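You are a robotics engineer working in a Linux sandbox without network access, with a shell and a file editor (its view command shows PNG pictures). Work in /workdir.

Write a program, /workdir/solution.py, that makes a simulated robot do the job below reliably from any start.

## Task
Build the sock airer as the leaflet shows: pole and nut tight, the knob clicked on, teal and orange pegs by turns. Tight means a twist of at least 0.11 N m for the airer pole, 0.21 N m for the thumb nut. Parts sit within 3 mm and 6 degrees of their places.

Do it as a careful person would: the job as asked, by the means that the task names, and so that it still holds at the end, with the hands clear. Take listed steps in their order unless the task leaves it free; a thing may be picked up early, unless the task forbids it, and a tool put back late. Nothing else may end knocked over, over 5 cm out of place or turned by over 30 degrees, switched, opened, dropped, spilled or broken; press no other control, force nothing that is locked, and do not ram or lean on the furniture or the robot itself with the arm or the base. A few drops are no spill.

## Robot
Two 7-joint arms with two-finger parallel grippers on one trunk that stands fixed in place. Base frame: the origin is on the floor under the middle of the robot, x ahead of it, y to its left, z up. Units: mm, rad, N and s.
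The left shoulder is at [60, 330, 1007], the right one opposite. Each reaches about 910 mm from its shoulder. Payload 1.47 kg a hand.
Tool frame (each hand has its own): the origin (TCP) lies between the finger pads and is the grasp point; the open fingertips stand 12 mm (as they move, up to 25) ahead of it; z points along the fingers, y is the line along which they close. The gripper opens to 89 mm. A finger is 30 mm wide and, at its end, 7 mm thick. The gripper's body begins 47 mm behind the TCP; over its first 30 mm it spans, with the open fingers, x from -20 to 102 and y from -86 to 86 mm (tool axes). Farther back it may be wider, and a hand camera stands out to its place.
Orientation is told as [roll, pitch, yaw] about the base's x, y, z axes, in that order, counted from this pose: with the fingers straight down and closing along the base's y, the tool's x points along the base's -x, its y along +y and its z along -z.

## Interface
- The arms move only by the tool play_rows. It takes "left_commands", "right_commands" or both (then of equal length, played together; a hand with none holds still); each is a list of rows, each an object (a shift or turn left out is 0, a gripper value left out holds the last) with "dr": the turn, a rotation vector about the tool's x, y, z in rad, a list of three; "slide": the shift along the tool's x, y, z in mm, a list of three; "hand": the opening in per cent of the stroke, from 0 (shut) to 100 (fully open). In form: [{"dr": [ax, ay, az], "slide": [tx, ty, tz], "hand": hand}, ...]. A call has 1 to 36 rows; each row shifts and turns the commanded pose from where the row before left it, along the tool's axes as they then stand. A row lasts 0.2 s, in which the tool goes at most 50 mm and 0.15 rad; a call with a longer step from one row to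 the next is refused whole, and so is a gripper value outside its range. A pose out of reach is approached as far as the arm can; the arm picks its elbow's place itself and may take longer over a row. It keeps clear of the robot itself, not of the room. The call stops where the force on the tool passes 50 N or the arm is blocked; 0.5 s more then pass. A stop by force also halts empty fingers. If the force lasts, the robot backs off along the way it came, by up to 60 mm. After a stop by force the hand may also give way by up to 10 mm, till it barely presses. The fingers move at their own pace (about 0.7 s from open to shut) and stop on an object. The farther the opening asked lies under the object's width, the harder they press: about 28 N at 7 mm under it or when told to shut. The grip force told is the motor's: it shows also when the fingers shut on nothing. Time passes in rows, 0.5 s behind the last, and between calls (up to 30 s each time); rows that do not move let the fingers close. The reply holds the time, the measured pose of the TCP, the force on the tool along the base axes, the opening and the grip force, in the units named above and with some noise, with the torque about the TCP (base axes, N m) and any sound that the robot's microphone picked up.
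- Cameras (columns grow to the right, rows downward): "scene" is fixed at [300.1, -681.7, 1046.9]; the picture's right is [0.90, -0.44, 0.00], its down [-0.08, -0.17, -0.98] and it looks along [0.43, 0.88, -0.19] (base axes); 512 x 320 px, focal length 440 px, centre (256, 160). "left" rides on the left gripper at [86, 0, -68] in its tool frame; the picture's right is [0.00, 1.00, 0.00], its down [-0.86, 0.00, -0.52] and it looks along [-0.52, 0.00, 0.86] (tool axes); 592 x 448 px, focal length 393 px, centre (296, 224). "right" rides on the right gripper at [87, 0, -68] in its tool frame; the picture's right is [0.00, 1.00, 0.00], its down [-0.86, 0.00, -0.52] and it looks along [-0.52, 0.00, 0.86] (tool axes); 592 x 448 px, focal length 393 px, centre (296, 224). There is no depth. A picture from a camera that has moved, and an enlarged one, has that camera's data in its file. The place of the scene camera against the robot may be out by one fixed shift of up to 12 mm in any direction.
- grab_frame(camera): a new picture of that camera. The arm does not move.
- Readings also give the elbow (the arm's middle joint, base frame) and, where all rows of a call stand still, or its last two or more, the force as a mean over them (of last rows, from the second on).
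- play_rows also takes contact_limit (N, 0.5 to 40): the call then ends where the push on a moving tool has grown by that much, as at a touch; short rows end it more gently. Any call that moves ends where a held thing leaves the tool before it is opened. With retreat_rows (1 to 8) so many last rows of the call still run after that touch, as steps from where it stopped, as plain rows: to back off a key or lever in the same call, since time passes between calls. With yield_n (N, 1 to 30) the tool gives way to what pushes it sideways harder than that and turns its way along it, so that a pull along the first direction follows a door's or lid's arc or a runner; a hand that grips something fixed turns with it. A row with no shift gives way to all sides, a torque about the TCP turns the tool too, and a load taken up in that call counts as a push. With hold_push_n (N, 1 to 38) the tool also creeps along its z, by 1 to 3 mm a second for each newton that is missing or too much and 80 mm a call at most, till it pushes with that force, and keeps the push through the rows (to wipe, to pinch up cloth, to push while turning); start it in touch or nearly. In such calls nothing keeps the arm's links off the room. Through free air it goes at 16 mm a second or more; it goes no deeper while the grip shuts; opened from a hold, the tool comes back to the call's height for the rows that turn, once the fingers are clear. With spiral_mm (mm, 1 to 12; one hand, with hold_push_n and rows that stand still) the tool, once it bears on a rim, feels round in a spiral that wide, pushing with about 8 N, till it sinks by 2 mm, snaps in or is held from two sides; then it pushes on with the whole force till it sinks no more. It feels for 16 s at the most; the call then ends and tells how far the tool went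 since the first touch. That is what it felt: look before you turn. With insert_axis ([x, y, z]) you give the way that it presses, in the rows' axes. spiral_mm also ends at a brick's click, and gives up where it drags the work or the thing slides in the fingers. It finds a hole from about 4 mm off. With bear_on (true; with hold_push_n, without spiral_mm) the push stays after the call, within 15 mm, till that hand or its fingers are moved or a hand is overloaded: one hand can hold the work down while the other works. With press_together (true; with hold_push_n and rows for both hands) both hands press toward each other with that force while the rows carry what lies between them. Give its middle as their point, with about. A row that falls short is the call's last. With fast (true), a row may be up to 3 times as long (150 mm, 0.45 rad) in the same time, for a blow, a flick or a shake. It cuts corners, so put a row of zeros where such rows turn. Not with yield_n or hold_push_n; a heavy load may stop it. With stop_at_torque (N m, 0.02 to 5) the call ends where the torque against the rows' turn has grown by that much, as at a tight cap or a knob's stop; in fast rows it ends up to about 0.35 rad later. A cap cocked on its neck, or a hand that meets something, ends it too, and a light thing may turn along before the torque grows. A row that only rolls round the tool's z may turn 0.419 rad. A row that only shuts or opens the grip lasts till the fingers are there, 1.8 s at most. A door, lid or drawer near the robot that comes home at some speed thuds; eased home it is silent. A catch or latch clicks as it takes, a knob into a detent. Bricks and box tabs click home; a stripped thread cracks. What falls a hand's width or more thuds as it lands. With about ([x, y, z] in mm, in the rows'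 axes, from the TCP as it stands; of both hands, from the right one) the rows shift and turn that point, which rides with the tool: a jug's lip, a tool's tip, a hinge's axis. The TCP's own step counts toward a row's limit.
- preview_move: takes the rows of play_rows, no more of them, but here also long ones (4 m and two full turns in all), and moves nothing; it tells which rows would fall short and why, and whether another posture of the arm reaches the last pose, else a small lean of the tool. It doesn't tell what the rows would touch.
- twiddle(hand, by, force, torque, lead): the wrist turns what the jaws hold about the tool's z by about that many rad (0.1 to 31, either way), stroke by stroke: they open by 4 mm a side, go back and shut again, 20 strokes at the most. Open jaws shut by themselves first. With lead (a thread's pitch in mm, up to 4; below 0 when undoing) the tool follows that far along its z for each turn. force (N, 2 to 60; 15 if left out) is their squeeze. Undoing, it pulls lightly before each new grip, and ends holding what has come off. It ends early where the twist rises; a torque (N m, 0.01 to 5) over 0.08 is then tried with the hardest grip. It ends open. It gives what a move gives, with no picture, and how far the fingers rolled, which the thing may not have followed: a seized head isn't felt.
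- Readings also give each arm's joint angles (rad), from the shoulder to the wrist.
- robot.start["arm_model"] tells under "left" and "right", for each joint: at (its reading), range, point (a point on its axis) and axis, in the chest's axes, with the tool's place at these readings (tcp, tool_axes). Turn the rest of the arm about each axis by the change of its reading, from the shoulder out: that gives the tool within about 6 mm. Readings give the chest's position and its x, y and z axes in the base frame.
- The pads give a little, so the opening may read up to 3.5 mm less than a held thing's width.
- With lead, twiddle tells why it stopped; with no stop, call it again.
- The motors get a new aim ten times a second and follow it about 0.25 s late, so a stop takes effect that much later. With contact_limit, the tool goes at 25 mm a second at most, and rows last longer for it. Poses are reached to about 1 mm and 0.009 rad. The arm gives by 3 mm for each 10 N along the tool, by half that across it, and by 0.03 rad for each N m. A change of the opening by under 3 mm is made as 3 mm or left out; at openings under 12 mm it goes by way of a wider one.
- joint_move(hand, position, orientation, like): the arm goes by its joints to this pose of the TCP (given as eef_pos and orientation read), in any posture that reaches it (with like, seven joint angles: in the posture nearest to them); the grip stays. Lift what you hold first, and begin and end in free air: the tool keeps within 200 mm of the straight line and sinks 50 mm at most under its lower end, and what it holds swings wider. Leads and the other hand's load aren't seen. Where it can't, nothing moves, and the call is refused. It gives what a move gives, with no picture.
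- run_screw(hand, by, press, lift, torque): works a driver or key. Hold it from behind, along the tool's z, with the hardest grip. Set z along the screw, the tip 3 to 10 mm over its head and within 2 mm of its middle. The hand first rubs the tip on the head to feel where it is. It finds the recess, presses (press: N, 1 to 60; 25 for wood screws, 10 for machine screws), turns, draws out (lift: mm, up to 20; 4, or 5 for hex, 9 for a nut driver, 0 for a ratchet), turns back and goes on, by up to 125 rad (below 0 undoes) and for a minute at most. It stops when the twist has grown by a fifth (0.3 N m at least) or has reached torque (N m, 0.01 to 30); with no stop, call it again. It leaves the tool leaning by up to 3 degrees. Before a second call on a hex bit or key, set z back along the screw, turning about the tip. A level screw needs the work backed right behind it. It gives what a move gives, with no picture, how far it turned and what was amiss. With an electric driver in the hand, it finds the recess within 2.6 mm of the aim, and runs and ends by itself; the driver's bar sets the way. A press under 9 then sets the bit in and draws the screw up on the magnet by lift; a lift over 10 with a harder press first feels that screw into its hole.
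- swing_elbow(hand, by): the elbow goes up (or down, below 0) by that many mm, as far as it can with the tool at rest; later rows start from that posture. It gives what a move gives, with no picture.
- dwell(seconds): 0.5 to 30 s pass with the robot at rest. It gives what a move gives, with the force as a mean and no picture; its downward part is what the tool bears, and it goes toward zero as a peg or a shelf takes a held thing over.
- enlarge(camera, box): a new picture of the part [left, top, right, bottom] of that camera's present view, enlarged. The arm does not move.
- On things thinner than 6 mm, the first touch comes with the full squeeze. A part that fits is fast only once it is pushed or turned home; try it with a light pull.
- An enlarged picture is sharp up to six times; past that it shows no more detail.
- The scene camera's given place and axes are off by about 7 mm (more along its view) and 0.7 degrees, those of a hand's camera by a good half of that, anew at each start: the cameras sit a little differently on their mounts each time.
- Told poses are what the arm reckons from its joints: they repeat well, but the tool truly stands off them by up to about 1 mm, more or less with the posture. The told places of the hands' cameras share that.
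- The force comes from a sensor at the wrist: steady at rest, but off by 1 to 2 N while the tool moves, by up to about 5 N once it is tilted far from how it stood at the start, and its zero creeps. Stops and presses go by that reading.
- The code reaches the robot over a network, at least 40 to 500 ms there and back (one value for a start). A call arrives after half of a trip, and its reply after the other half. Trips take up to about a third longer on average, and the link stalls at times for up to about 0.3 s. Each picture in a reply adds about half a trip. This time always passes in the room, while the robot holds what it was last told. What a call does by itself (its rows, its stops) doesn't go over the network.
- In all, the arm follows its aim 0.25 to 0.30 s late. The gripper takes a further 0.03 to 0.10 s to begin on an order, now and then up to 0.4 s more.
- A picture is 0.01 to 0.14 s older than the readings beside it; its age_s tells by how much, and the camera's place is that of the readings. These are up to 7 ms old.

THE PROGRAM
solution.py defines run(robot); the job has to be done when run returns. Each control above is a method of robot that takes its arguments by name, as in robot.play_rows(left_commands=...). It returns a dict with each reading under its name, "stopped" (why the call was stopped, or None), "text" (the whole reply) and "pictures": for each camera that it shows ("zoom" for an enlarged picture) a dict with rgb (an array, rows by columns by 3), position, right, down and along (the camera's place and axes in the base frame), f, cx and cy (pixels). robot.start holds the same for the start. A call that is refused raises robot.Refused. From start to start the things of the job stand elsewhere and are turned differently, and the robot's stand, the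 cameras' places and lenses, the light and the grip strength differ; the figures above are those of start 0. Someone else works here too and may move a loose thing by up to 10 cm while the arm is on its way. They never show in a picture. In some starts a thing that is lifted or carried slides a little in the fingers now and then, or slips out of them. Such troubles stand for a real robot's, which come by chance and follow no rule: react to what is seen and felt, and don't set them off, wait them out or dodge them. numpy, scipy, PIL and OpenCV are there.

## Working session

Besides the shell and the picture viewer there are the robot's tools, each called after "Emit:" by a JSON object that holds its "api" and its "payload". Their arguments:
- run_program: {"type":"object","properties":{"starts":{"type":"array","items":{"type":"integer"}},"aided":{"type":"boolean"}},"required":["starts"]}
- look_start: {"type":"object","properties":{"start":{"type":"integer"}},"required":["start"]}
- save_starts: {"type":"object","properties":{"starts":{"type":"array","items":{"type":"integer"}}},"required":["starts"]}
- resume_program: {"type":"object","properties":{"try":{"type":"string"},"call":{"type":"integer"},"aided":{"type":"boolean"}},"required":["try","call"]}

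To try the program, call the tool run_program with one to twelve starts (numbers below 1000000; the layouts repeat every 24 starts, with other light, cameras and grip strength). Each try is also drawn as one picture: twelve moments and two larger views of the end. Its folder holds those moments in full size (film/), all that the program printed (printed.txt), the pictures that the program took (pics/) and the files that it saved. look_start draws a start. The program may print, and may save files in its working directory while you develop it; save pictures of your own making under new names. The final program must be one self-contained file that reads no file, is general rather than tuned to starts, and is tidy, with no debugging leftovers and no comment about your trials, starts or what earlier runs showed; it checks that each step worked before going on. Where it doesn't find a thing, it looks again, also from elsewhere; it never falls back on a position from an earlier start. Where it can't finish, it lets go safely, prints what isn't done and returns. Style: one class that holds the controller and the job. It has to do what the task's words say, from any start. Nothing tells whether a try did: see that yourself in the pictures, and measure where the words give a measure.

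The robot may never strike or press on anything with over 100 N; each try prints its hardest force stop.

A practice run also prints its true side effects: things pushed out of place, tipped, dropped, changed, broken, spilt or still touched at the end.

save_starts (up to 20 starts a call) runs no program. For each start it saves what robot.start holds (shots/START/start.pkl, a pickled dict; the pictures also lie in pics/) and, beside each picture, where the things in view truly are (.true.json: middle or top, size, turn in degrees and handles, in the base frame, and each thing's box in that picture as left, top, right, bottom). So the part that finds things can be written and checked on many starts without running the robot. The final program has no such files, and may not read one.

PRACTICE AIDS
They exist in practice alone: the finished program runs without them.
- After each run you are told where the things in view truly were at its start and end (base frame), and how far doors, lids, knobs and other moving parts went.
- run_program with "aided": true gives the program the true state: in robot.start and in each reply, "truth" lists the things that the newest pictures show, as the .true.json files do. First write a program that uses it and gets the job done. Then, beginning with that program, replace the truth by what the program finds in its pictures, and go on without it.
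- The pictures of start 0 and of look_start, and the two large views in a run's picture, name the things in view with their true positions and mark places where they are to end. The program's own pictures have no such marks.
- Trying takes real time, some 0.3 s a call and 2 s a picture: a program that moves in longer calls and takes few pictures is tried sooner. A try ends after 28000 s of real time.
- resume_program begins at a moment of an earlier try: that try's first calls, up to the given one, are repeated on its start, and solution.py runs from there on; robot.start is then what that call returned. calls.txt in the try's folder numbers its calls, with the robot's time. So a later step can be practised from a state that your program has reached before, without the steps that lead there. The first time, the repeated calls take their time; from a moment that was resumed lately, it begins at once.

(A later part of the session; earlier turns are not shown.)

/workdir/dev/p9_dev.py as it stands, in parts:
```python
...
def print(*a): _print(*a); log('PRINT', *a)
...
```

```bash
cd /workdir && cat dev/p6_steps.py; cat dev/p9_dev.py
```

```text
    # ------------------------------------------------------------ the leaflet's steps

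    def get_ready(self):
        for hand in HANDS:
            self.unwind(hand)
        self.survey()
        for hand in reversed(HANDS):
            if not self.mount[hand].any():
                self.calibrate(hand)
        self.survey()
        self.supports = supports_under(self.things)

    def choose_site(self):
        """A place for the foot that both hands reach well, far from the table's edge and with room for the airer's arms."""
        foot = self.loose("foot")[0]
        small = [thing for thing in self.things if thing.kind in ("hub", "nut", "knob")]
        fixed = np.vstack([cloud_of(t) for t in self.things if t is not foot and all(t is not s for s in small)]
                          + [support.cloud for support in self.supports])

        def cost(site):
            room = np.min(np.linalg.norm((fixed - site)[:, :2], axis=1))
            left, right = (apart(site, self.shoulder[hand]) for hand in HANDS)
            return (max(140 - room, 0) / 25) ** 2 + 100 * (room < 88) + 3 * len(self.in_the_way(site)) + (
                max(left - 615, 0) / 8) ** 2 + (max(right - 795, 0) / 12) ** 2 + ((690 - site[0]) / 30) ** 2

        return min(grid_around((630, 190, TABLE), (50, 110), 10), key=cost)

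    def in_the_way(self, site):
        room = {"hub": 130, "nut": 185, "knob": 185}
        return [t for t in self.things if t.state != "fitted" and apart(t.place, site) < room.get(t.kind, 0)]

    def place_foot(self):
        """Moves the foot to the site, having first moved aside the small parts that lie there."""
        self.put_back()
        site = self.choose_site()
        for thing in self.in_the_way(site):
            others = np.vstack(self.clouds(thing))[:, :2]
            aside = min((place for place in grid_around((610, 0, TABLE), (80, 140), 10) if apart(place, site) > 200),
                        key=lambda place: apart(place, thing.place) + max(620 - place[0], 0) + 8 * max(
                            75 - np.linalg.norm(others - place[:2], axis=1).min(), 0))
            self.pick_up([thing], self.ways(thing.kind, aside), aside)
            if thing.ready:
                self.set_down(aside)
            else:
                self.lay_down()
        self.fetch("foot", site)
        self.set_down(site, "fitted")

    def inland_yaw(self, hand, goal, back):
        """A yaw for the held pole at which it hovers, that far behind goal, over a clear place off the table's edge."""
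        others = np.vstack(self.clouds(self.find("foot", "fitted")[0]))
        held_at = heading_and_lean(self.grasp_now()[1])[0]

        def cost(heading):
            place = goal - back * toward(heading) + 20 * UP
            return (self.put_pose(hand, "pole", *self.grasp_now(), goal, [heading - held_at])[0] + (goal[0] - place[0]) / 25
                    + max(28 - np.linalg.norm(others - place, axis=1).min(), 0))

        return min(self.radial(hand, goal) + np.arange(-1.5, 1.51, 0.15), key=cost) - held_at

    def fit_pole(self):
        if not self.find("pole", "fitted"):
            stud = TABLE + PARTS["foot"].height
            pole, hand = self.fetch("pole", self.site("pole"))
            yaw = self.hover(self.site("pole"), stud, 105.0, [self.inland_yaw(hand, self.site("pole"), 105.0)])
            self.sight_airer(hand, "foot")
            self.insert(self.site("pole") + THREAD["pole"] * UP, yaw, stud, 3.5)
            self.let_go(hand, 36.0, "fitted", 75.0)
            pole.place, pole.axes = self.site("pole") + THREAD["pole"] * UP, UPRIGHT
        self.screw("pole", POLE_TIP - 14, [0.06] * 4)
        self.tighten_pole()

    def screw(self, kind, height, torques):
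        """Grips a part that sits on its thread from above, and turns it until it holds one of the torques."""
        hand, thing = "left", self.find(kind, "fitted")[0]
        axes = attitude(self.radial(hand, thing.place))
        self.travel(hand, level(thing.place, POLE_TIP + 50) - 30 * axes[:, 0], axes, PARTS[kind].width + 30)
        self.call("dwell", seconds=0.6)
        self.settle(hand, level(self.sight_airer(hand, kind).place, POLE_TIP + 36), axes)
        if not self.shift(hand, (height - self.pose(hand)[0][2]) * UP, 4.0, contact_limit=5.0):
            raise RuntimeError(f"the fingers met something at the {kind}")
        for torque in torques:
            reply = self.call("twiddle", hand=hand, by=25.0, force=60.0, torque=torque, lead=PITCH)
            self.aim[hand] = self.pose(hand)[1]
            if "rose to the torque" in reply["text"]:
                break
        else:
            raise RuntimeError(f"the {kind} doesn't come tight")
        self.let_go(hand, PARTS[kind].width + 20, rise=50.0)
        thing.place = self.site(kind)

    def tighten_pole(self):
        """Swings the hand round the pole's thick part, where the pads hold more twist, and tries that it stands firm."""
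        hand, position = "left", level(self.site("pole"), 845.0)
        axes = attitude(self.radial(hand, position), 1.15)

        def turn(angle, pace, **options):
            self.grip(hand, 0.0)
            here = self.pose(hand)[0]
            turns = yawed(-np.arange(pace, angle, pace))
            went = self.follow(hand, [(here, turned @ self.aim[hand]) for turned in turns], **options)
            self.grip(hand, 36.0)
            return went

        self.travel(hand, position - 65 * axes[:, 2], axes, 45.0)
        for _ in range(3):
            self.settle(hand, position, axes)
            turn(0.46, 0.03)
            self.settle(hand, position, axes)
            firm = not turn(0.15, 0.01, stop_at_torque=0.15)
            if firm:
                break
        self.shift(hand, -65 * self.pose(hand)[1][:, 2])
        if not firm:
            raise RuntimeError("the pole doesn't come tight")

    def thread_on(self, kind, target="pole", slack=2.5):
        """Slips a part with a bore over the pole, lining it up by the fitted part that is named as target."""
        if self.find(kind, "fitted"):
            return
        goal = self.site(kind) + THREAD.get(kind, 0.0) * UP
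        thing, hand = self.fetch(kind, goal, POLE_TIP - goal[2] + 8)
        yaws = self.radial("left", goal) + np.pi / 6 + np.arange(6) * np.pi / 3 if kind == "hub" else None
        yaw = self.hover(goal, POLE_TIP, PARTS[kind].radius + (32 if target == "disc" else 20), yaws)
        goal = level(self.sight_airer(hand, target).place, goal[2])
        self.insert(goal, yaw, POLE_TIP, slack)
        self.let_go(hand, thing.width + 10, "fitted", POLE_TIP - goal[2] + 20)
        thing.place, thing.axes = goal, yawed(yaw)

    def fit_arm(self):
        """Puts an arm into the free socket that keeps the loose hub best balanced."""
        thing, hand = self.fetch("arm", self.site("arm"))
        hub, top = self.find("hub", "fitted")[0], SEAT["hub"] + HUB_HEIGHT
        before = bearing(hub.axes[:, 0])
        taken = [bearing(arm.axes[:, 0]) for arm in self.find("arm", "fitted")]
        sockets = [yaw for yaw in before + np.arange(6) * np.pi / 3 if all(abs(wrap(yaw - other)) > 0.5 for other in taken)]
        imbalance = sum(map(toward, taken), 0.1 * unit(thing.place - hub.place))
        yaw = min(sockets, key=lambda yaw: toward(yaw) @ imbalance)
        self.hover(self.site("arm") + SOCKET_RADIUS * toward(yaw), top, 27.0, [yaw])
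        turned = wrap(bearing(self.sight_airer(hand, "hub").axes[:, 0]) - before)
        for arm in self.find("arm", "fitted"):
            arm.axes = yawed(turned) @ arm.axes
            arm.place = self.site("arm") + SOCKET_RADIUS * arm.axes[:, 0]
        goal = self.site("arm") + SOCKET_RADIUS * toward(yaw + turned)
        self.insert(goal, yaw + turned, top, 3.0)
        self.let_go(hand, 20.0, "fitted", 50.0)
        thing.place, thing.axes = goal, yawed(yaw + turned)

    def fit_arms(self):
        while len(self.find("arm", "fitted")) < 6:
            self.fit_arm()
            if len(self.find("arm", "fitted")) == 6:
                self.inspect()

    def fit_nut(self):
        self.thread_on("nut", "disc", 3.5)
        height = SEAT["nut"] + THREAD["nut"] + 3 + tip_ahead(PARTS["nut"].width)
        self.screw("nut", height, [0.29] * 5 + [0.26])
        self.inspect()

    def fit_knob(self):
        """Sets the knob on the pole's tip and presses it with shut fingers until it is heard to click.

        The arm gives sideways as it pushes, which would tilt the knob, so each step also steers back over it.
        """
        self.clicked &= bool(self.find("knob", "fitted"))
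        self.thread_on("knob", "nut", 7.5)
        hand, top = "left", self.site("knob") + (PARTS["knob"].height + tip_ahead(0.0)) * UP
        axes = attitude(self.radial(hand, top))
        self.travel(hand, top + 20 * UP, axes, 0.0)
        self.settle(hand, top + 10 * UP, axes)
        unloaded = self.push(hand)
        touched = not self.shift(hand, -16 * UP, 1.5, contact_limit=4.0)
        for _ in range(26):
            if not touched or self.clicked or self.push(hand) - unloaded > 38:
                break
            self.shift(hand, level(top - self.pose(hand)[0], -1.5), still=4)
        self.shift(hand, 75 * UP)
        if not (touched and self.clicked):
            raise RuntimeError("the knob doesn't click on")

    def fit_peg(self):
        """Puts a peg into the next free eye round the airer, of the other colour than the one before it."""
        arms = sorted(self.find("arm", "fitted"), key=lambda arm: bearing(arm.axes[:, 0]))
        fitted = [next((kind for kind in PEGS for peg in self.find(kind, "fitted") if apart(peg.place, eye_of(arm)) < 30), None)
                  for arm in arms]
        index = min((k for k in range(6) if fitted[k] is None), key=lambda k: fitted[k - 1] is None)
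        arm, kind = arms[index], PEGS[fitted[index - 1] == PEGS[0]]
        top = SEAT[kind] + PEG_SHANK
        thing, hand = self.fetch(kind, level(eye_of(arm), SEAT[kind]), PEG_SHANK + 10)
        yaw = self.hover(level(eye_of(arm), SEAT[kind]), top, 45.0)
        goal = level(eye_of(self.sight_airer(hand, "arm", arm)), SEAT[kind])
        self.insert(goal, yaw, top, 3.0)
        self.let_go(hand, thing.width + 10, "fitted", 40.0)
        thing.place, thing.axes = goal, UPRIGHT

    def fit_pegs(self):
        while any(self.wanted(kind) for kind in PEGS) or self.held is not None:
            self.fit_peg()
            if not any(self.wanted(kind) for kind in PEGS):
                self.inspect()

    # ------------------------------------------------------------ checking and recovering

    def inspect(self):
        """Looks down on the airer to see where it stands, how it is turned and which arms and pegs it has."""
        hand = "right" if self.held is not None and self.held.hand == "left" else "left"
        for height, roll in ((1190, 0.0), (1190, 0.4), (1230, -0.4)):
            axes = attitude(self.radial(hand, self.site("foot")) + roll, LOOK_DOWN)
            view = self.view_from(hand, level(self.site("foot"), height), axes)
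            hits = spot(view, "foot", self.site("foot"), 160, least=0.35)
            moved = hits[0][1] - self.site("foot") if hits else None
            if hits and np.linalg.norm(moved) > 3.5:
                for thing in self.things:
                    thing.place = thing.place + moved * (thing.state == "fitted")
            if hits and np.linalg.norm(moved) < 30:
                break
        else:
            raise RuntimeError("the airer can't be made out")
        if self.find("hub", "fitted"):
            self.things = [t for t in self.things if t.state != "fitted" or t.kind not in PEGS + ("arm",)]
            for yaw in arm_yaws(view, self.site("arm"), -1.0 if self.find("disc", "fitted") else 0.4):
                arm = new_thing("arm", self.site("arm") + SOCKET_RADIUS * toward(yaw), yawed(yaw), "fitted")
                self.find("hub", "fitted")[0].axes = arm.axes
                peg = peg_in(view, arm) if self.find("knob", "fitted") else None
                self.things += [arm, new_thing(peg, level(eye_of(arm), SEAT[peg]), UPRIGHT, "fitted")] if peg else [arm]

    def draw_clear(self):
        """Lifts both hands out of whatever they are at, and parks them. A part caught on its thread stays there."""
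        for hand in sorted(HANDS, key=lambda hand: self.pose(hand)[0][2]):
            self.aim[hand], self.retreating = self.pose(hand)[1], True
            if self.pose(hand)[0][2] < 1040:
                if self.held is None or self.held.hand != hand:
                    self.grip(hand, self.width(hand) + 10)
                elif self.held.kind in THREAD and not self.shift(hand, 15 * UP, 3.0, contact_limit=7.0):
                    self.let_go(hand, self.held.width + 14, "fitted")
                self.shift(hand, self.sidestep(hand, *self.pose(hand), self.surroundings(hand)), 10.0)
                self.shift(hand, (1050 - self.pose(hand)[0][2]) * UP, 10.0)
            self.retreating = False
            self.park(hand)

    def recover(self):
        self.draw_clear()
        if self.find("foot", "fitted"):
            self.inspect()
        if self.held is None:
            self.survey()

    def attempt(self, name, step):
        """Tries a step until it works, for as long as the tries get further. Tells whether it was done."""
        failures, progress = 0, None
        while failures < 6:
            try:
                if progress is not None:
                    self.recover()
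                step()
                return True
            except (RuntimeError, ValueError, IndexError, self.robot.Refused) as setback:
                print(f"Setback while trying to {name}: {setback}.")
                self.setbacks += 1
                fitted = sum(thing.state == "fitted" for thing in self.things)
                failures = 1 if progress is None or fitted > progress else failures + 1
                progress = max(fitted, progress or 0)
        return False

    def clear_hands(self):
        self.draw_clear()
        self.put_back()
        self.draw_clear()

    def steps(self):
        return [("find the parts", self.get_ready), ("place the foot", self.place_foot), ("screw on the pole", self.fit_pole),
                ("fit the bush", lambda: self.thread_on("bush")), ("fit the hub", lambda: self.thread_on("hub")),
                ("fit the arms", self.fit_arms), ("fit the disc", lambda: self.thread_on("disc")),
                ("screw on the nut", self.fit_nut), ("click on the knob", self.fit_knob), ("fit the pegs", self.fit_pegs)]

    def build(self):
        steps = self.steps()
        while steps and self.attempt(*steps[0]):
            steps.pop(0)
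        self.attempt("clear the hands", self.clear_hands)
        print("Not done: " + ", ".join(name for name, _ in steps) + "." if steps else "The sock airer is built.")


def run(robot):
    AirerBuilder(robot).build()


# ======== DEV ONLY
import sys, pickle, glob, time, traceback, os
from PIL import Image
np.set_printoptions(precision=2, suppress=True, linewidth=170)
exec(open('/workdir/dev/opts.py').read())
LOG = open('log.txt', 'w')
_print = print
def log(*a): _print(*a, file=LOG, flush=True)
def print(*a): _print(*a); log('PRINT', *a)
_fit, _fit_mount = fit, fit_mount
DEV = None
QUIET = [False]
def shot(f, views, kind, tag):
    ims = []
    for view in views:
        im = np.clip(255*(np.clip(view.image,0,255)/255)**.8, 0, 255).astype(np.uint8).copy()
        for s in getattr(f, 'seen', []):
            for p, c in zip(project(view, s.outline[:, :3]@f.axes.T+f.place), s.edges.clear) if s.view is view else ():
                if np.abs(p).max() < 5000: cv2.circle(im, (int(p[0]*16-8), int(p[1]*16-8)), 20, (0,255,0) if c else (255,0,255), -1, cv2.LINE_AA, 4)
        cv2.putText(im, f'#{DEV.n} {kind} {f.support:.2f}', (5, 20), 0, .7, (255, 255, 0), 2)
        ims.append(cv2.resize(im, (592, 448) if len(views) == 1 else (370, 280), interpolation=cv2.INTER_AREA))
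    Image.fromarray(np.hstack(ims)).save(f'{tag}_{DEV.n:04d}_{kind.split()[-1]}.jpg', quality=85)
def fit(views, kind, place, axes, *a, **k):
    f = _fit(views, kind, place, axes, *a, **k)
    if not QUIET[0]:
        log(f'   FIT #{DEV.n} {kind} sup={f.support:.2f} at {f.place} d={f.place-place} turn={rotvec(f.axes@axes.T)*1000} z={f.axes[:2,2]*1000}')
        shot(f, views, kind, 'fit')
    return f
_fit_tumbled = fit_tumbled
def fit_tumbled(views, kind, poses, known):
    QUIET[0] = True; f = _fit_tumbled(views, kind, poses, known); QUIET[0] = False
    log(f'   LOC #{DEV.n} {kind} sup={f.support:.2f}/{f.count} at {f.place.round(1)} tilt={np.degrees(np.arccos(f.axes[2,2])):.0f} low={(PARTS[kind].shell@f.axes[2]).min()+f.place[2]:.1f}')
    shot(f, views, kind, 'loc')
    keep = lambda v: SimpleNamespace(**{**v.__dict__, 'image': v.image.round().astype(np.uint8), 'maps': {}})
    pickle.dump(([keep(v) for v in views], kind, poses, known), open(f'loc_{DEV.n:04d}.pkl', 'wb'))
    return f
def fit_mount(*a):
    r = _fit_mount(*a); log('   MOUNT', r[0][:3], r[0][3:]*1000, r[1]); return r
class Dev(AirerBuilder):
    def call(self, control, **k):
        self.n += 1; t0 = time.time()
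        try:
            return super().call(control, **k)
        finally:
            o = self.readings
            h = k.get('hand') or ('left' if 'left_commands' in k else 'right' if 'right_commands' in k else None)
            if h:
                rows = k.get(h+'_commands', [])
                extra = [l for l in o['text'].split('\n') if not l.startswith(('time_s', 'left_', 'right_', 'chest', 'left joints', 'right joints', 'truth'))]
                opt = {a: b for a, b in k.items() if a in ('contact_limit', 'hold_push_n', 'spiral_mm', 'by', 'torque')}
                log(f"#{self.n} t={o['time_s']} r{time.time()-t0:.1f} {control[:5]}{len(rows)} {h[0]} p={o[h+'_eef_pos']} F={o[h+'_contact_force']} T={o[h+'_torque']} w={o[h+'_grip_width']}/{o[h+'_gripper_force']:.0f} q=[{' '.join('%.1f'%v for v in o[h+'_joint angles'])}]",
                    f"held={self.held.place}" if self.held is not None else '', opt or '', ' '.join(extra)[:260])
    drop_in = None
    def follow(self, hand, poses, still=0, opening=None, **options):
        if self.held is None or self.drop_in is None: return super().follow(hand, poses, still, opening, **options)
        if len(poses) <= self.drop_in:
            self.drop_in -= len(poses); return super().follow(hand, poses, still, opening, **options)
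        k, self.drop_in = self.drop_in, None
        position, aim, rows = self.pose(hand)[0], self.aim[hand], []
        for p, a in poses[:k+3]:
            rows.append({"slide": (aim.T @ (p - position)).tolist(), "dr": rotvec(aim.T @ a).tolist()}); position, aim = p, a
        rows[k]['hand'] = min(100., 100*(self.width(hand)+9)/STROKE); self.aim[hand] = aim
        log('DROP', self.held.kind, 'at', poses[k][0])
        for i in range(0, len(rows), 36): self.call('play_rows', **{hand+'_commands': rows[i:i+36]})
        self.call('dwell', seconds=.5); self.grip(hand, 0.)
        log('DROP but still held'); return self.follow(hand, poses[k+3:] or poses[-1:], still, opening, **options)
    def take_stock(self, hits, known):
        r = super().take_stock(hits, known)
        log('   STOCK', [(k, p.round()) for k, p, _ in r], [(t.kind[:4], *t.place[:2].round().astype(int).tolist()) for t in self.things if t.state == 'loose'], 'missing', [k for k in PARTS if self.missing(k)])
        return r
    def take(self, hand, thing, lean):
        log('   TAKE', hand, thing.kind, thing.state, thing.place, lean); first = thing.state == 'loose' and not hasattr(thing, 'hand')
        self.drop_in = None
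        super().take(hand, thing, lean)
        if first and thing.kind != 'foot':
            self.taken[thing.kind] += 1
            self.drop_in = self.drops.pop((thing.kind, self.taken[thing.kind]), None)
    def snatch(self, thing, ways):
        log('   SNATCH', thing.kind, thing.place); t = time.process_time(); r = super().snatch(thing, ways); log('   SNATCH ->', r); return r
    def lay_down(self):
        log('   LAY', self.held.kind); super().lay_down()
    def hand_over(self, ways):
        log('   OVER?', self.held.kind); r = super().hand_over(ways); log('   OVER ->', r); return r
    def search(self, kind, views, leads):
        if self.missing(kind): log('   SEARCH', kind, [l[0].round() for l in leads])
        super().search(kind, views, leads)
    def attempt(self, name, step):
        def guarded():
            try: step()
            except (RuntimeError, self.robot.Refused): raise
            except Exception as e:
                log(traceback.format_exc()); raise RuntimeError('BUG ' + repr(e))
        return super().attempt(name, guarded)
    def checkpoint(self, i):
        was, self.retreating = self.retreating, True; self.call('dwell', seconds=.5); self.retreating = was
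        state = {k: v for k, v in self.__dict__.items() if k not in ('robot', 'readings', 'call')}
        pickle.dump((i, state), open(f"ck_{self.readings['time_s']:.1f}_{self.readings['left_eef_pos'][0]:.1f}_{self.readings['right_eef_pos'][1]:.1f}.pkl", 'wb'))
        log(f'CHECK step {i} call {self.n}')
    def fit_arm(self):
        super().fit_arm(); self.checkpoint(self.step)
    def fit_peg(self):
        super().fit_peg(); self.checkpoint(self.step)
    def inspect(self):
        super().inspect(); log('   INSPECT', self.site('foot'), [(t.kind, round(np.degrees(bearing(t.place-self.site('foot'))))) for t in self.things if t.state == 'fitted' and t.kind in PEGS+('arm',)])
    def recover(self):
        self.pending = True; self.checkpoint(self.step); self.pending = False
        log('RECOVER'); super().recover()
def run(robot):
    global DEV
    s = robot.start; first = 0
    if s['time_s'] > 0:
        def off(f):
            t, x, y = map(float, os.path.basename(f)[3:-4].split('_'))
            return abs(t-s['time_s'])*.2+abs(x-s['left_eef_pos'][0])+abs(y-s['right_eef_pos'][1])-1e-4*int(f.split('/')[-2][:3])
        f = min(glob.glob(globals().get('CK', '/workdir/runs/*/ck_*.pkl')), key=off); print(f, off(f))
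        DEV = Dev.__new__(Dev); first, state = pickle.load(open(f, 'rb'))
        DEV.gain = dict.fromkeys(HANDS, 1.0); DEV.setbacks = 0; DEV.__dict__.update(state); DEV.robot = robot; DEV.readings = dict(s)
        for t in DEV.things:
            if t.state == 'fitted' and abs(t.place[2]-SEAT[t.kind]) < 1.5: t.place = level(t.place, SEAT[t.kind])
    else:
        DEV = Dev(robot); DEV.n = 0; DEV.taken = Counter()
        rng = np.random.default_rng(int(s['pictures']['scene']['rgb'].sum()))
        DEV.drops = {(k, int(rng.integers(PARTS[k].count))+1): int(rng.integers(0, 40)) for k, p in DROPS.items() if rng.random() < p}
        log('DROPS', DEV.drops)
    t0 = time.time()
    try:
        DEV.step = first
        if s['time_s'] > 0: exec(globals().get('BEFORE', ''), {**globals(), "d": DEV})
        if getattr(DEV, 'pending', False): DEV.attempt('recover', DEV.recover)
        for i, (name, step) in enumerate(DEV.steps()):
            if i < first: continue
            if i >= STOP: break
            log('STEP', name); DEV.step = i
            if not RETRY: step()
            elif not DEV.attempt(name, step):
                print('FAILED', name); break
            DEV.checkpoint(i+1)
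        if STOP > 20: DEV.attempt('clear', DEV.clear_hands)
        if AFTER: exec(AFTER, {**globals(), "d": DEV})
    except Exception:
        log(traceback.format_exc()); print(traceback.format_exc()[-700:])
    print('real', round(time.time()-t0), 'cpu', round(time.process_time()))
```

```bash
cd /workdir && ls runs | tail -30; cat runs/048_start321/printed.txt | head -20; grep -n "TAKE.*pole\|slipped\|STEP\|PRINT" runs/048_start321/log.txt | head -20; cat dev/calls.py
```

```text
042_start250
043_start217
044_start201
044_start207
044_start213
044_start226
044_start240
044_start247
044_start250
044_start253
045_start226
046_start201
047_start300
047_start301
047_start302
047_start303
047_start304
047_start305
047_start306
047_start307
047_start308
047_start309
047_start310
047_start311
048_start300
048_start301
048_start304
048_start311
048_start314
048_start321
Setback while trying to place the foot: the nut slipped out of the fingers.
Setback while trying to screw on the pole: the pole slipped out of the fingers.
Setback while trying to screw on the pole: no loose pole is to be seen.
Setback while trying to screw on the pole: no loose pole is to be seen.
Setback while trying to screw on the pole: no loose pole is to be seen.
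Setback while trying to screw on the pole: no loose pole is to be seen.
Setback while trying to screw on the pole: no loose pole is to be seen.
FAILED screw on the pole
real 1701 cpu 408
2:STEP find the parts
43:STEP place the foot
53:PRINT Setback while trying to place the foot: the nut slipped out of the fingers.
113:STEP screw on the pole
114:   TAKE right pole loose [842. -46. 748.] 0.65
129:PRINT Setback while trying to screw on the pole: the pole slipped out of the fingers.
205:PRINT Setback while trying to screw on the pole: no loose pole is to be seen.
282:PRINT Setback while trying to screw on the pole: no loose pole is to be seen.
360:PRINT Setback while trying to screw on the pole: no loose pole is to be seen.
445:PRINT Setback while trying to screw on the pole: no loose pole is to be seen.
525:PRINT Setback while trying to screw on the pole: no loose pole is to be seen.
526:PRINT FAILED screw on the pole
531:PRINT real 1701 cpu 408
import sys,re
# compact call list: only looks
run=sys.argv[1]; a,b=int(sys.argv[2]),int(sys.argv[3])
out=[]
for l in open(f'/workdir/runs/{run}/calls.txt'):
    n,t,_,c=l.split()[:4]
    if a<=int(n)<=b: out.append({'play_rows':'.','enlarge':f'Z{n}','grab_frame':f'G{n}','dwell':'d','twiddle':'T','joint_move':'J'}.get(c,c))
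print(''.join(o if len(o)==1 else ' '+o for o in out))
```

```bash
cd /workdir && sed -n 43,60p runs/048_start321/log.txt | cut -c1-330; echo ...; sed -n 113,140p runs/048_start321/log.txt | cut -c1-360; ls runs/048_start321 | head -50
```

```text
STEP place the foot
   TAKE left nut loose [688. 100. 740.] 0.6
#55 t=151.7 r3.2 play_21 r p=[539.2, -499.5, 1080.7] F=[0.0, 0.4, -0.3] T=[-0.06, -0.01, -0.01] w=88.8/0 q=[-0.4 0.0 0.0 1.7 -0.0 1.3 0.1]   
#56 t=157.5 r3.1 play_25 l p=[684.3, 101.6, 846.8] F=[0.7, 0.7, 0.4] T=[-0.12, 0.08, -0.04] w=88.8/0 q=[0.2 0.5 0.1 1.9 -0.3 0.1 0.3]   
   FIT #57 nut sup=0.86 at [687.69 101.4  740.  ] d=[-0.31  1.4   0.  ] turn=[0. 0. 0.] z=[0. 0.]
#58 t=159.4 r0.9 play_1 l p=[684.3, 101.6, 847.0] F=[0.6, 0.4, 0.5] T=[-0.08, 0.07, -0.01] w=44.5/0 q=[0.2 0.5 0.1 1.9 -0.3 0.1 0.3]   
#59 t=161.2 r1.0 play_5 l p=[683.8, 103.1, 792.0] F=[0.5, 0.6, 0.6] T=[-0.1, 0.08, -0.03] w=44.5/0 q=[0.3 0.7 0.0 1.9 -0.4 -0.1 0.3]   
#60 t=163.3 r1.3 play_7 l p=[684.3, 103.0, 772.7] F=[0.2, 0.6, 0.5] T=[-0.11, 0.04, -0.02] w=44.5/0 q=[0.3 0.7 -0.0 1.9 -0.3 -0.1 0.3]  {'contact_limit': 5.0} 
#61 t=164.7 r1.0 play_1 l p=[684.1, 103.1, 771.8] F=[0.5, 0.4, 0.5] T=[-0.07, 0.08, -0.01] w=29.5/28 q=[0.3 0.7 -0.0 1.9 -0.3 -0.1 0.3]   
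#62 t=166.3 r1.3 play_5 l p=[683.6, 103.1, 800.0] F=[0.4, 0.7, 0.4] T=[-0.11, 0.05, -0.05] w=0.0/23 q=[0.3 0.6 0.0 1.9 -0.3 -0.0 0.3]   stopped in row 5 (left hand): the held thing left the tool; the commanded pose is now the measured one
PRINT Setback while trying to place the foot: the nut slipped out of the fingers.
CHECK step 1 call 63
RECOVER
#64 t=168.7 r0.7 play_1 l p=[683.6, 102.9, 799.9] F=[0.4, 0.5, 0.2] T=[-0.09, 0.04, -0.03] w=10.0/0 q=[0.3 0.6 0.0 1.9 -0.3 -0.0 0.3]   
#65 t=169.6 r0.6 play_1 l p=[683.6, 102.9, 799.9] F=[0.3, 0.5, 0.3] T=[-0.09, 0.03, -0.03] w=10.0/0 q=[0.3 0.6 0.0 1.9 -0.3 -0.0 0.3]   
#66 t=175.6 r2.9 play_26 l p=[683.5, 103.4, 1050.3] F=[0.5, 0.5, 0.4] T=[-0.09, 0.06, -0.03] w=10.0/0 q=[0.1 0.2 0.3 1.8 -0.1 0.6 0.1]   
#67 t=180.2 r2.3 play_19 l p=[539.6, 560.3, 1078.8] F=[0.1, -0.2, 0.0] T=[0.02, 0.01, -0.01] w=10.0/0 q=[-0.3 0.1 -0.1 1.6 0.0 1.3 -0.1]   
#68 t=184.4 r2.1 play_17 l p=[568.4, 153.7, 1047.9] F=[0.5, 0.3, 0.3] T=[-0.06, 0.06, 0.0] w=88.8/0 q=[0.1 -0.2 0.3 2.2 0.1 0.6 0.0]   
...
STEP screw on the pole
   TAKE right pole loose [842. -46. 748.] 0.65
#136 t=355.3 r3.1 play_23 l p=[539.4, 559.7, 1080.6] F=[0.2, 0.0, 0.4] T=[-0.01, 0.01, 0.01] w=36.0/0 q=[0.8 0.5 -1.5 1.6 0.5 1.4 -0.4]   
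#137 t=355.3 r0.3 joint0 l p=[539.4, 559.7, 1080.6] F=[0.2, 0.0, 0.4] T=[-0.01, 0.01, 0.01] w=36.0/0 q=[0.8 0.5 -1.5 1.6 0.5 1.4 -0.4]   
#138 t=358.0 r1.4 joint0 l p=[540.2, 559.8, 1095.2] F=[0.2, 0.0, 0.3] T=[0.0, 0.02, 0.01] w=36.0/0 q=[-0.2 0.1 -0.2 1.6 0.0 1.4 -0.1]   
#139 t=363.7 r2.9 play_24 r p=[835.6, -45.8, 973.8] F=[0.4, 0.0, -0.1] T=[-0.02, 0.03, 0.0] w=88.8/0 q=[0.3 0.9 0.1 0.9 -0.1 0.6 0.1]   
   FIT #140 pole sup=0.82 at [838.66 -47.78 748.  ] d=[-3.34 -1.78  0.  ] turn=[0. 0. 0.] z=[0. 0.]
#141 t=365.5 r0.8 play_1 r p=[835.5, -45.7, 972.8] F=[0.7, -0.2, -0.1] T=[0.01, 0.07, 0.02] w=36.0/0 q=[0.3 0.9 0.1 0.9 -0.1 0.6 0.1]   
#142 t=367.2 r0.9 play_5 r p=[834.4, -49.7, 922.8] F=[0.0, -0.1, -0.4] T=[0.01, -0.04, -0.01] w=36.0/0 q=[0.3 0.9 0.1 1.0 -0.1 0.5 0.1]   
#143 t=369.8 r1.3 play_9 r p=[834.1, -49.8, 897.2] F=[-0.1, -0.2, -0.4] T=[0.02, -0.05, -0.01] w=36.0/0 q=[0.3 1.0 0.1 1.1 -0.1 0.5 0.1]  {'contact_limit': 5.0} 
#144 t=371.1 r1.2 play_1 r p=[834.1, -49.7, 897.6] F=[0.0, -0.4, -0.1] T=[0.04, -0.05, 0.02] w=9.5/27 q=[0.3 1.0 0.1 1.1 -0.1 0.5 0.1]   
#145 t=372.9 r1.9 play_5 r p=[833.8, -49.7, 926.2] F=[0.1, 0.1, -1.2] T=[-0.02, 0.0, -0.02] w=9.5/28 q=[0.3 0.9 0.1 1.0 -0.1 0.5 0.1] held=[838.36 -47.78 776.6 ]  
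#146 t=377.8 r4.3 play_20 r p=[617.0, 96.4, 930.7] F=[0.4, -0.2, -1.4] T=[0.03, 0.04, 0.04] w=9.5/28 q=[0.0 0.6 0.7 1.7 0.0 0.4 -0.7] held=[618.8 101.  781.1]  
   FIT #148 pole sup=0.83 at [618.91 100.55 780.61] d=[ 0.11 -0.55 -0.59] turn=[-4.36  1.72 -0.08] z=[0.98 4.66]
   FIT #149 foot sup=0.84 at [659.86 197.34 740.  ] d=[ 0.25 -1.93  0.  ] turn=[0. 0. 0.] z=[0. 0.]
#150 t=381.8 r1.8 play_6 r p=[654.0, 185.9, 930.2] F=[0.1, -0.6, -0.5] T=[0.12, -0.01, 0.02] w=0.0/23 q=[0.3 0.9 0.5 1.2 -0.1 0.6 -0.6]   stopped in row 6 (right hand): the held thing left the tool; the commanded pose is now the measured one
PRINT Setback while trying to screw on the pole: the pole slipped out of the fingers.
CHECK step 2 call 151
RECOVER
#152 t=384.2 r0.8 play_1 r p=[653.8, 185.6, 930.3] F=[0.4, -0.3, 0.0] T=[0.02, 0.03, 0.03] w=10.0/0 q=[0.3 0.9 0.5 1.2 -0.1 0.6 -0.6]   heard: thud
#153 t=385.2 r0.5 play_1 r p=[653.8, 185.6, 930.3] F=[0.4, -0.5, -0.1] T=[0.06, 0.04, 0.05] w=10.0/0 q=[0.3 0.9 0.5 1.2 -0.1 0.6 -0.6]   
#154 t=388.3 r1.6 play_12 r p=[654.1, 186.2, 1049.7] F=[0.4, -0.1, 0.1] T=[-0.02, 0.05, 0.03] w=10.0/0 q=[0.4 0.8 0.5 1.0 -0.1 0.9 -0.5]   
#155 t=394.2 r2.9 play_25 r p=[540.6, -500.4, 1082.2] F=[0.4, 0.2, -0.1] T=[-0.01, 0.05, -0.02] w=10.0/0 q=[-0.3 0.0 -0.0 1.7 -0.0 1.3 0.1]   
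#156 t=398.2 r2.0 play_16 l p=[623.7, 184.8, 1086.8] F=[0.4, 0.6, 0.5] T=[-0.11, 0.06, 0.0] w=88.8/0 q=[0.1 -0.0 0.1 2.0 -0.0 0.7 0.1]   
   INSPECT [659.86 197.34 740.  ] []
#158 t=401.2 r1.4 play_9 l p=[583.4, 120.9, 1046.8] F=[0.1, 0.4, 0.5] T=[-0.09, 0.02, 0.01] w=88.8/0 q=[0.2 -0.1 0.2 2.1 -0.1 0.6 0.1]   
#160 t=408.4 r3.6 play_12 l p=[602.7, 359.9, 1056.5] F=[0.4, 0.5, 0.4] T=[-0.11, 0.04, 0.01] w=88.8/0 q=[-0.0 -0.1 -0.1 2.2 0.1 0.6 -0.1]   
#162 t=413.9 r2.7 play_13 l p=[540.5, 560.4, 1080.3] F=[0.1, 0.0, 0.4] T=[-0.02, 0.01, 0.0] w=88.8/0 q=[-0.2 0.1 -0.2 1.6 0.0 1.3 -0.1]   
calls.txt
ck_1115.0_386.1_-500.1.pkl
ck_145.5_540.1_-170.3.pkl
ck_1479.3_552.7_-499.8.pkl
ck_167.5_683.6_-499.3.pkl
ck_1900.0_415.8_-499.4.pkl
ck_349.4_659.7_-500.1.pkl
ck_383.1_540.0_185.6.pkl
ck_740.5_888.3_-499.5.pkl
film
film.png
fit_0014_hub.jpg
fit_0017_hub.jpg
fit_0020_hub.jpg
fit_0024_hub.jpg
fit_0027_hub.jpg
fit_0031_hub.jpg
fit_0034_hub.jpg
fit_0037_hub.jpg
fit_0041_hub.jpg
fit_0044_hub.jpg
fit_0057_nut.jpg
fit_0114_nut.jpg
fit_0125_foot.jpg
fit_0140_pole.jpg
fit_0148_pole.jpg
fit_0149_foot.jpg
loc_0112.pkl
loc_0112_nut.jpg
loc_0205.pkl
loc_0205_pole.jpg
loc_0217.pkl
loc_0217_pole.jpg
loc_0229.pkl
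loc_0229_pole.jpg
loc_0244.pkl
loc_0244_pole.jpg
loc_0261.pkl
loc_0261_pole.jpg
loc_0276.pkl
loc_0276_pole.jpg
loc_0331.pkl
loc_0331_pole.jpg
loc_0343.pkl
loc_0343_pole.jpg
loc_0361.pkl
loc_0361_pole.jpg
loc_0376.pkl
loc_0376_pole.jpg
loc_0388.pkl
```

```bash
cd /workdir && for d in runs/*/; do if grep -q "pole slipped" $d/printed.txt 2>/dev/null; then echo "== $d $(grep -c 'pole slipped' $d/printed.txt) $(grep -c DROP.pole $d/log.txt 2>/dev/null) $(grep -c 'no loose pole' $d/printed.txt)"; grep -B3 "PRINT.*pole slipped" $d/log.txt 2>/dev/null | grep -v FIT | cut -c1-200 | head -4; fi; done; ls runs/048_start321 | grep -v "jpg\|pkl"; ls runs/048_start321/film
```

```text
== runs/032_start54/ 1 1 0
DROP pole at [650.63  23.32 962.  ]
#76 t=193.3 r3.5 play_17 r p=[614.9, 53.7, 962.4] F=[-0.4, -0.8, -2.1] T=[0.21, -0.19, 0.04] w=19.2 q=[0.2 0.4 0.5 1.9 -0.4 0.3 0.2] held=[618.98  56.89 812.4 ]  heard: thud, thud
#78 t=195.7 r1.0 play_1 r p=[614.9, 53.7, 962.4] F=[-0.4, -0.9, -2.0] T=[0.21, -0.19, 0.05] w=0.0 q=[0.2 0.4 0.5 1.9 -0.4 0.3 0.2]   
PRINT Setback while trying to screw on the pole: the pole slipped out of the fingers.
== runs/032_start56/ 1 1 3
DROP pole at [ 846.9  -103.4   953.05]
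#76 t=187.0 r1.3 play_4 r p=[837.7, -96.8, 961.8] F=[1.0, 0.8, -0.8] T=[-0.1, 0.03, -0.06] w=18.9 q=[0.2 0.9 0.2 1.1 -0.3 0.6 0.1] held=[842.44 -96.01 812.  ]  
#78 t=189.3 r1.0 play_1 r p=[837.6, -96.3, 961.4] F=[1.2, 0.7, -0.8] T=[-0.07, 0.06, -0.05] w=0.0 q=[0.2 0.9 0.2 1.1 -0.3 0.6 0.1]   
PRINT Setback while trying to screw on the pole: the pole slipped out of the fingers.
== runs/032_start59/ 1 1 3
DROP pole at [557.74 111.42 931.51]
#93 t=229.8 r1.2 play_5 r p=[584.9, 134.1, 931.7] F=[0.2, 1.4, 0.6] T=[-0.22, 0.06, -0.1] w=19.1 q=[0.4 0.5 0.3 1.8 -0.4 0.3 0.3] held=[587.22 137.78 780.36]  
#95 t=231.9 r0.5 play_1 r p=[584.4, 134.2, 931.8] F=[0.0, 1.3, 0.7] T=[-0.21, 0.05, -0.1] w=0.0 q=[0.4 0.5 0.3 1.8 -0.4 0.3 0.3]   
PRINT Setback while trying to screw on the pole: the pole slipped out of the fingers.
== runs/033_start63/ 1 1 0
DROP pole at [735.55 -56.1  962.2 ]
#92 t=231.2 r3.0 play_9 r p=[696.8, -26.0, 962.2] F=[0.0, 0.0, -0.2] T=[-0.02, -0.02, 0.01] w=18.8 q=[0.5 0.4 -0.1 1.8 0.1 0.3 -0.1] held=[700.7  -23.66 811.99]  
#94 t=234.5 r1.3 play_1 r p=[696.6, -24.9, 962.2] F=[0.0, 0.1, -0.2] T=[-0.02, -0.01, 0.01] w=0.0 q=[0.5 0.4 -0.1 1.8 0.1 0.3 -0.1]   
PRINT Setback while trying to screw on the pole: the pole slipped out of the fingers.
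== runs/033_start67/ 1 1 0
DROP pole at [557.05 147.39 932.1 ]
#80 t=187.3 r0.9 play_4 r p=[583.4, 171.3, 932.5] F=[-0.3, -0.3, 0.0] T=[0.04, -0.04, 0.0] w=18.7 q=[0.3 0.6 0.6 1.6 -0.7 0.4 0.5] held=[586.53 174.78 782.14]  
#82 t=189.4 r0.5 play_1 r p=[582.9, 171.0, 932.3] F=[-0.5, -0.4, -0.3] T=[0.05, -0.08, -0.01] w=0.0 q=[0.3 0.6 0.6 1.6 -0.7 0.4 0.5]   
PRINT Setback while trying to screw on the pole: the pole slipped out of the fingers.
== runs/042_start217/ 1 0 5
#96 t=306.4 r2.1 play_6 r p=[608.0, 196.3, 929.8] F=[-0.6, -0.1, 1.0] T=[-0.04, -0.02, -0.02] w=0.0/23 q=[0.7 0.7 0.0 1.5 -0.0 0.3 0.0]   stopped in row 6 (right hand): the held thing left the tool; t
PRINT Setback while trying to screw on the pole: the pole slipped out of the fingers.
== runs/044_start250/ 2 1 4
DROP pole at [585.23 217.38 931.89]
#80 t=197.9 r2.1 play_6 r p=[584.9, 217.5, 932.0] F=[0.1, -0.3, -0.2] T=[0.04, 0.0, 0.03] w=18.7/0 q=[0.6 0.7 0.3 1.5 -0.4 0.4 0.2] held=[587.88 220.54 781.61]  
#82 t=200.1 r0.7 play_1 r p=[584.8, 217.5, 931.8] F=[0.1, -0.4, -0.2] T=[0.05, -0.01, 0.02] w=0.0/22 q=[0.6 0.7 0.3 1.5 -0.4 0.4 0.2]   
PRINT Setback while trying to screw on the pole: the pole slipped out of the fingers.
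== runs/047_start311/ 1  4
== runs/048_start321/ 1 0 5
#150 t=381.8 r1.8 play_6 r p=[654.0, 185.9, 930.2] F=[0.1, -0.6, -0.5] T=[0.12, -0.01, 0.02] w=0.0/23 q=[0.3 0.9 0.5 1.2 -0.1 0.6 -0.6]   stopped in row 6 (right hand): the held thing left the tool; t
PRINT Setback while trying to screw on the pole: the pole slipped out of the fingers.
calls.txt
film
film.png
log.txt
pics
printed.txt
solution.py
00_0s.png
01_61s.png
02_121s.png
03_211s.png
04_341s.png
05_544s.png
06_765s.png
07_1001s.png
08_1240s.png
09_1538s.png
10_1894s.png
11_2298s.png
```

```bash
cd /workdir && grep -H "left the tool" runs/*/log.txt | sed -E 's/runs\/([0-9]+_start[0-9]+)\/log.txt:(#[0-9]+) t=([0-9.]+) r[0-9.]+ (play_[0-9]+) (.) p=(\[[^]]*\]).* w=([0-9.]+).*stopped in row ([0-9]+).*/\1 \2 \4 row \8 \5 \6 w=\7/' | cut -c1-120; grep -c "" runs/047_start311/calls.txt; sed -n 1,3p runs/047_start311/calls.txt; cat runs/047_start311/printed.txt | head
```

```text
028_start30 #275 play_5 row 5 r [839.2, -30.5, 805.6] w=3.2
028_start36 #263 play_34 row 26 l [719.0, 396.3, 962.9] w=0.0
028_start38 #344 play_27 row 19 r [541.0, -1.2, 1009.2] w=0.0
028_start39 #271 play_34 row 8 l [756.1, 506.4, 988.7] w=0.0
032_start55 #646 play_25 row 18 r [557.9, -3.8, 1009.3] w=0.0
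033_start63 #342 play_5 row 5 l [784.0, 512.8, 820.3] w=0.0
033_start63 #408 play_5 row 5 r [777.6, 17.0, 805.8] w=29.3
033_start64 #558 play_23 row 16 l [579.2, -4.9, 1037.8] w=0.0
033_start64 #638 play_27 row 13 l [641.8, -5.1, 970.8] w=0.0
033_start81 #315 play_20 row 16 l [657.6, 263.0, 962.8] w=0.0
033_start81 #771 play_24 row 14 l [653.6, 26.7, 1008.8] w=0.0
034_start100 #377 play_28 row 20 r [551.9, 25.7, 1010.0] w=0.0
034_start100 #440 play_7 row 4 l [569.6, 29.8, 834.8] w=0.0
034_start101 #74 play_10 row 7 l [641.3, 173.9, 802.2] w=0.0
034_start102 #249 play_34 row 22 l [744.3, 455.0, 962.6] w=0.0
034_start102 #320 play_34 row 32 r [584.4, -70.1, 989.2] w=0.0
034_start107 #269 play_12 row 8 l [649.2, 156.2, 805.8] w=0.0
034_start107 #431 play_9 row 7 l [607.8, 159.2, 802.5] w=0.0
042_start102 #277 play_34 row 6 l [767.5, 533.4, 859.1] w=0.0
042_start217 #96 play_6 row 6 r [608.0, 196.3, 929.8] w=0.0
042_start218 #231 play_28 row 12 l [682.6, 418.3, 991.4] w=0.0
042_start242 #368 play_25 row 14 r [607.9, -4.9, 957.8] w=0.0
044_start240 #488 play_34 row 7 l [761.7, 406.8, 953.5] w=0.0
044_start247 #297 play_29 row 16 r [606.0, 168.8, 846.2] w=0.0
044_start247 #421 play_14 row 4 l [596.3, 360.1, 952.2] w=0.0
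044_start250 #180 play_6 row 6 l [583.4, 222.3, 931.9] w=0.0
048_start300 #165 play_25 row 18 r [714.5, 94.3, 984.7] w=6.1
048_start311 #410 play_8 row 6 l [638.9, -127.5, 866.5] w=0.0
048_start311 #644 play_34 row 11 l [661.1, 20.5, 968.4] w=0.0
048_start321 #62 play_5 row 5 l [683.6, 103.1, 800.0] w=0.0
048_start321 #150 play_6 row 6 r [654.0, 185.9, 930.2] w=0.0
725
1 3.7 s joint_move
2 7.5 s joint_move
3 11.7 s play_rows
Setback while trying to screw on the pole: the pole slipped out of the fingers.
Setback while trying to screw on the pole: no loose pole is to be seen.
Setback while trying to screw on the pole: no loose pole is to be seen.
Setback while trying to screw on the pole: no loose pole is to be seen.
Setback while trying to screw on the pole: no loose pole is to be seen.
Setback while trying to screw on the pole: the left hand was stopped on its way.
Not done: screw on the pole, fit the bush, fit the hub, fit the arms, fit the disc, screw on the nut, click on the knob, fit the pegs.
```

```bash
cd /workdir && cat > dev/opts.py <<'EOF'
STOP=0;RETRY=True;AFTER=''
DROPS={}
CK='/workdir/runs/048_start321/ck_349*.pkl'
BEFORE='''
d.held=None; d.pending=False
for i,c in enumerate(["right","scene","scene","scene","scene","scene"]):
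    r=d.robot.grab_frame(camera=c); print(c, r["time_s"], [l for l in r["text"].split(chr(10)) if "heard" in l])
    Image.fromarray(np.uint8(r["pictures"][c]["rgb"])).save(f"w{i}.png")
'''
EOF
cat dev/pics.py; head -3 runs/048_start321/calls.txt; sed -n 145,153p runs/048_start321/calls.txt
```

```text
import sys,glob,os,cv2,numpy as np
# pics.py run cols scale call... : the picture taken by each call number (from calls.txt)
run=sys.argv[1]; cols=int(sys.argv[2]); sc=float(sys.argv[3])
calls=[int(l.split()[0]) for l in open(f'/workdir/runs/{run}/calls.txt') if l.split()[3] in('enlarge','grab_frame')]
files=sorted([f for f in glob.glob(f'/workdir/runs/{run}/pics/*.png') if not os.path.basename(f).startswith('000')],key=lambda f:int(os.path.basename(f).split('_')[0]))
def pic(n): return files[calls.index(n)]
if __name__=='__main__':
    print(len(calls),len(files))
    ims=[]
    for n in map(int,sys.argv[4:]):
        im=cv2.resize(cv2.imread(pic(n)),(int(592*sc),int(448*sc)),interpolation=cv2.INTER_AREA); cv2.putText(im,str(n),(4,16),0,.55,(0,255,255),2); ims.append(im)
    while len(ims)%cols: ims.append(0*ims[0])
    cv2.imwrite('/tmp/a.png',np.vstack([np.hstack(ims[i:i+cols]) for i in range(0,len(ims),cols)]))
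1 4.0 s joint_move
2 7.8 s joint_move
3 12.2 s play_rows
145 377.8 s play_rows
146 379.2 s dwell
147 379.4 s enlarge
148 379.9 s enlarge
149 381.8 s play_rows
150 383.1 s dwell
151 384.2 s play_rows
152 385.2 s play_rows
153 388.3 s play_rows
```

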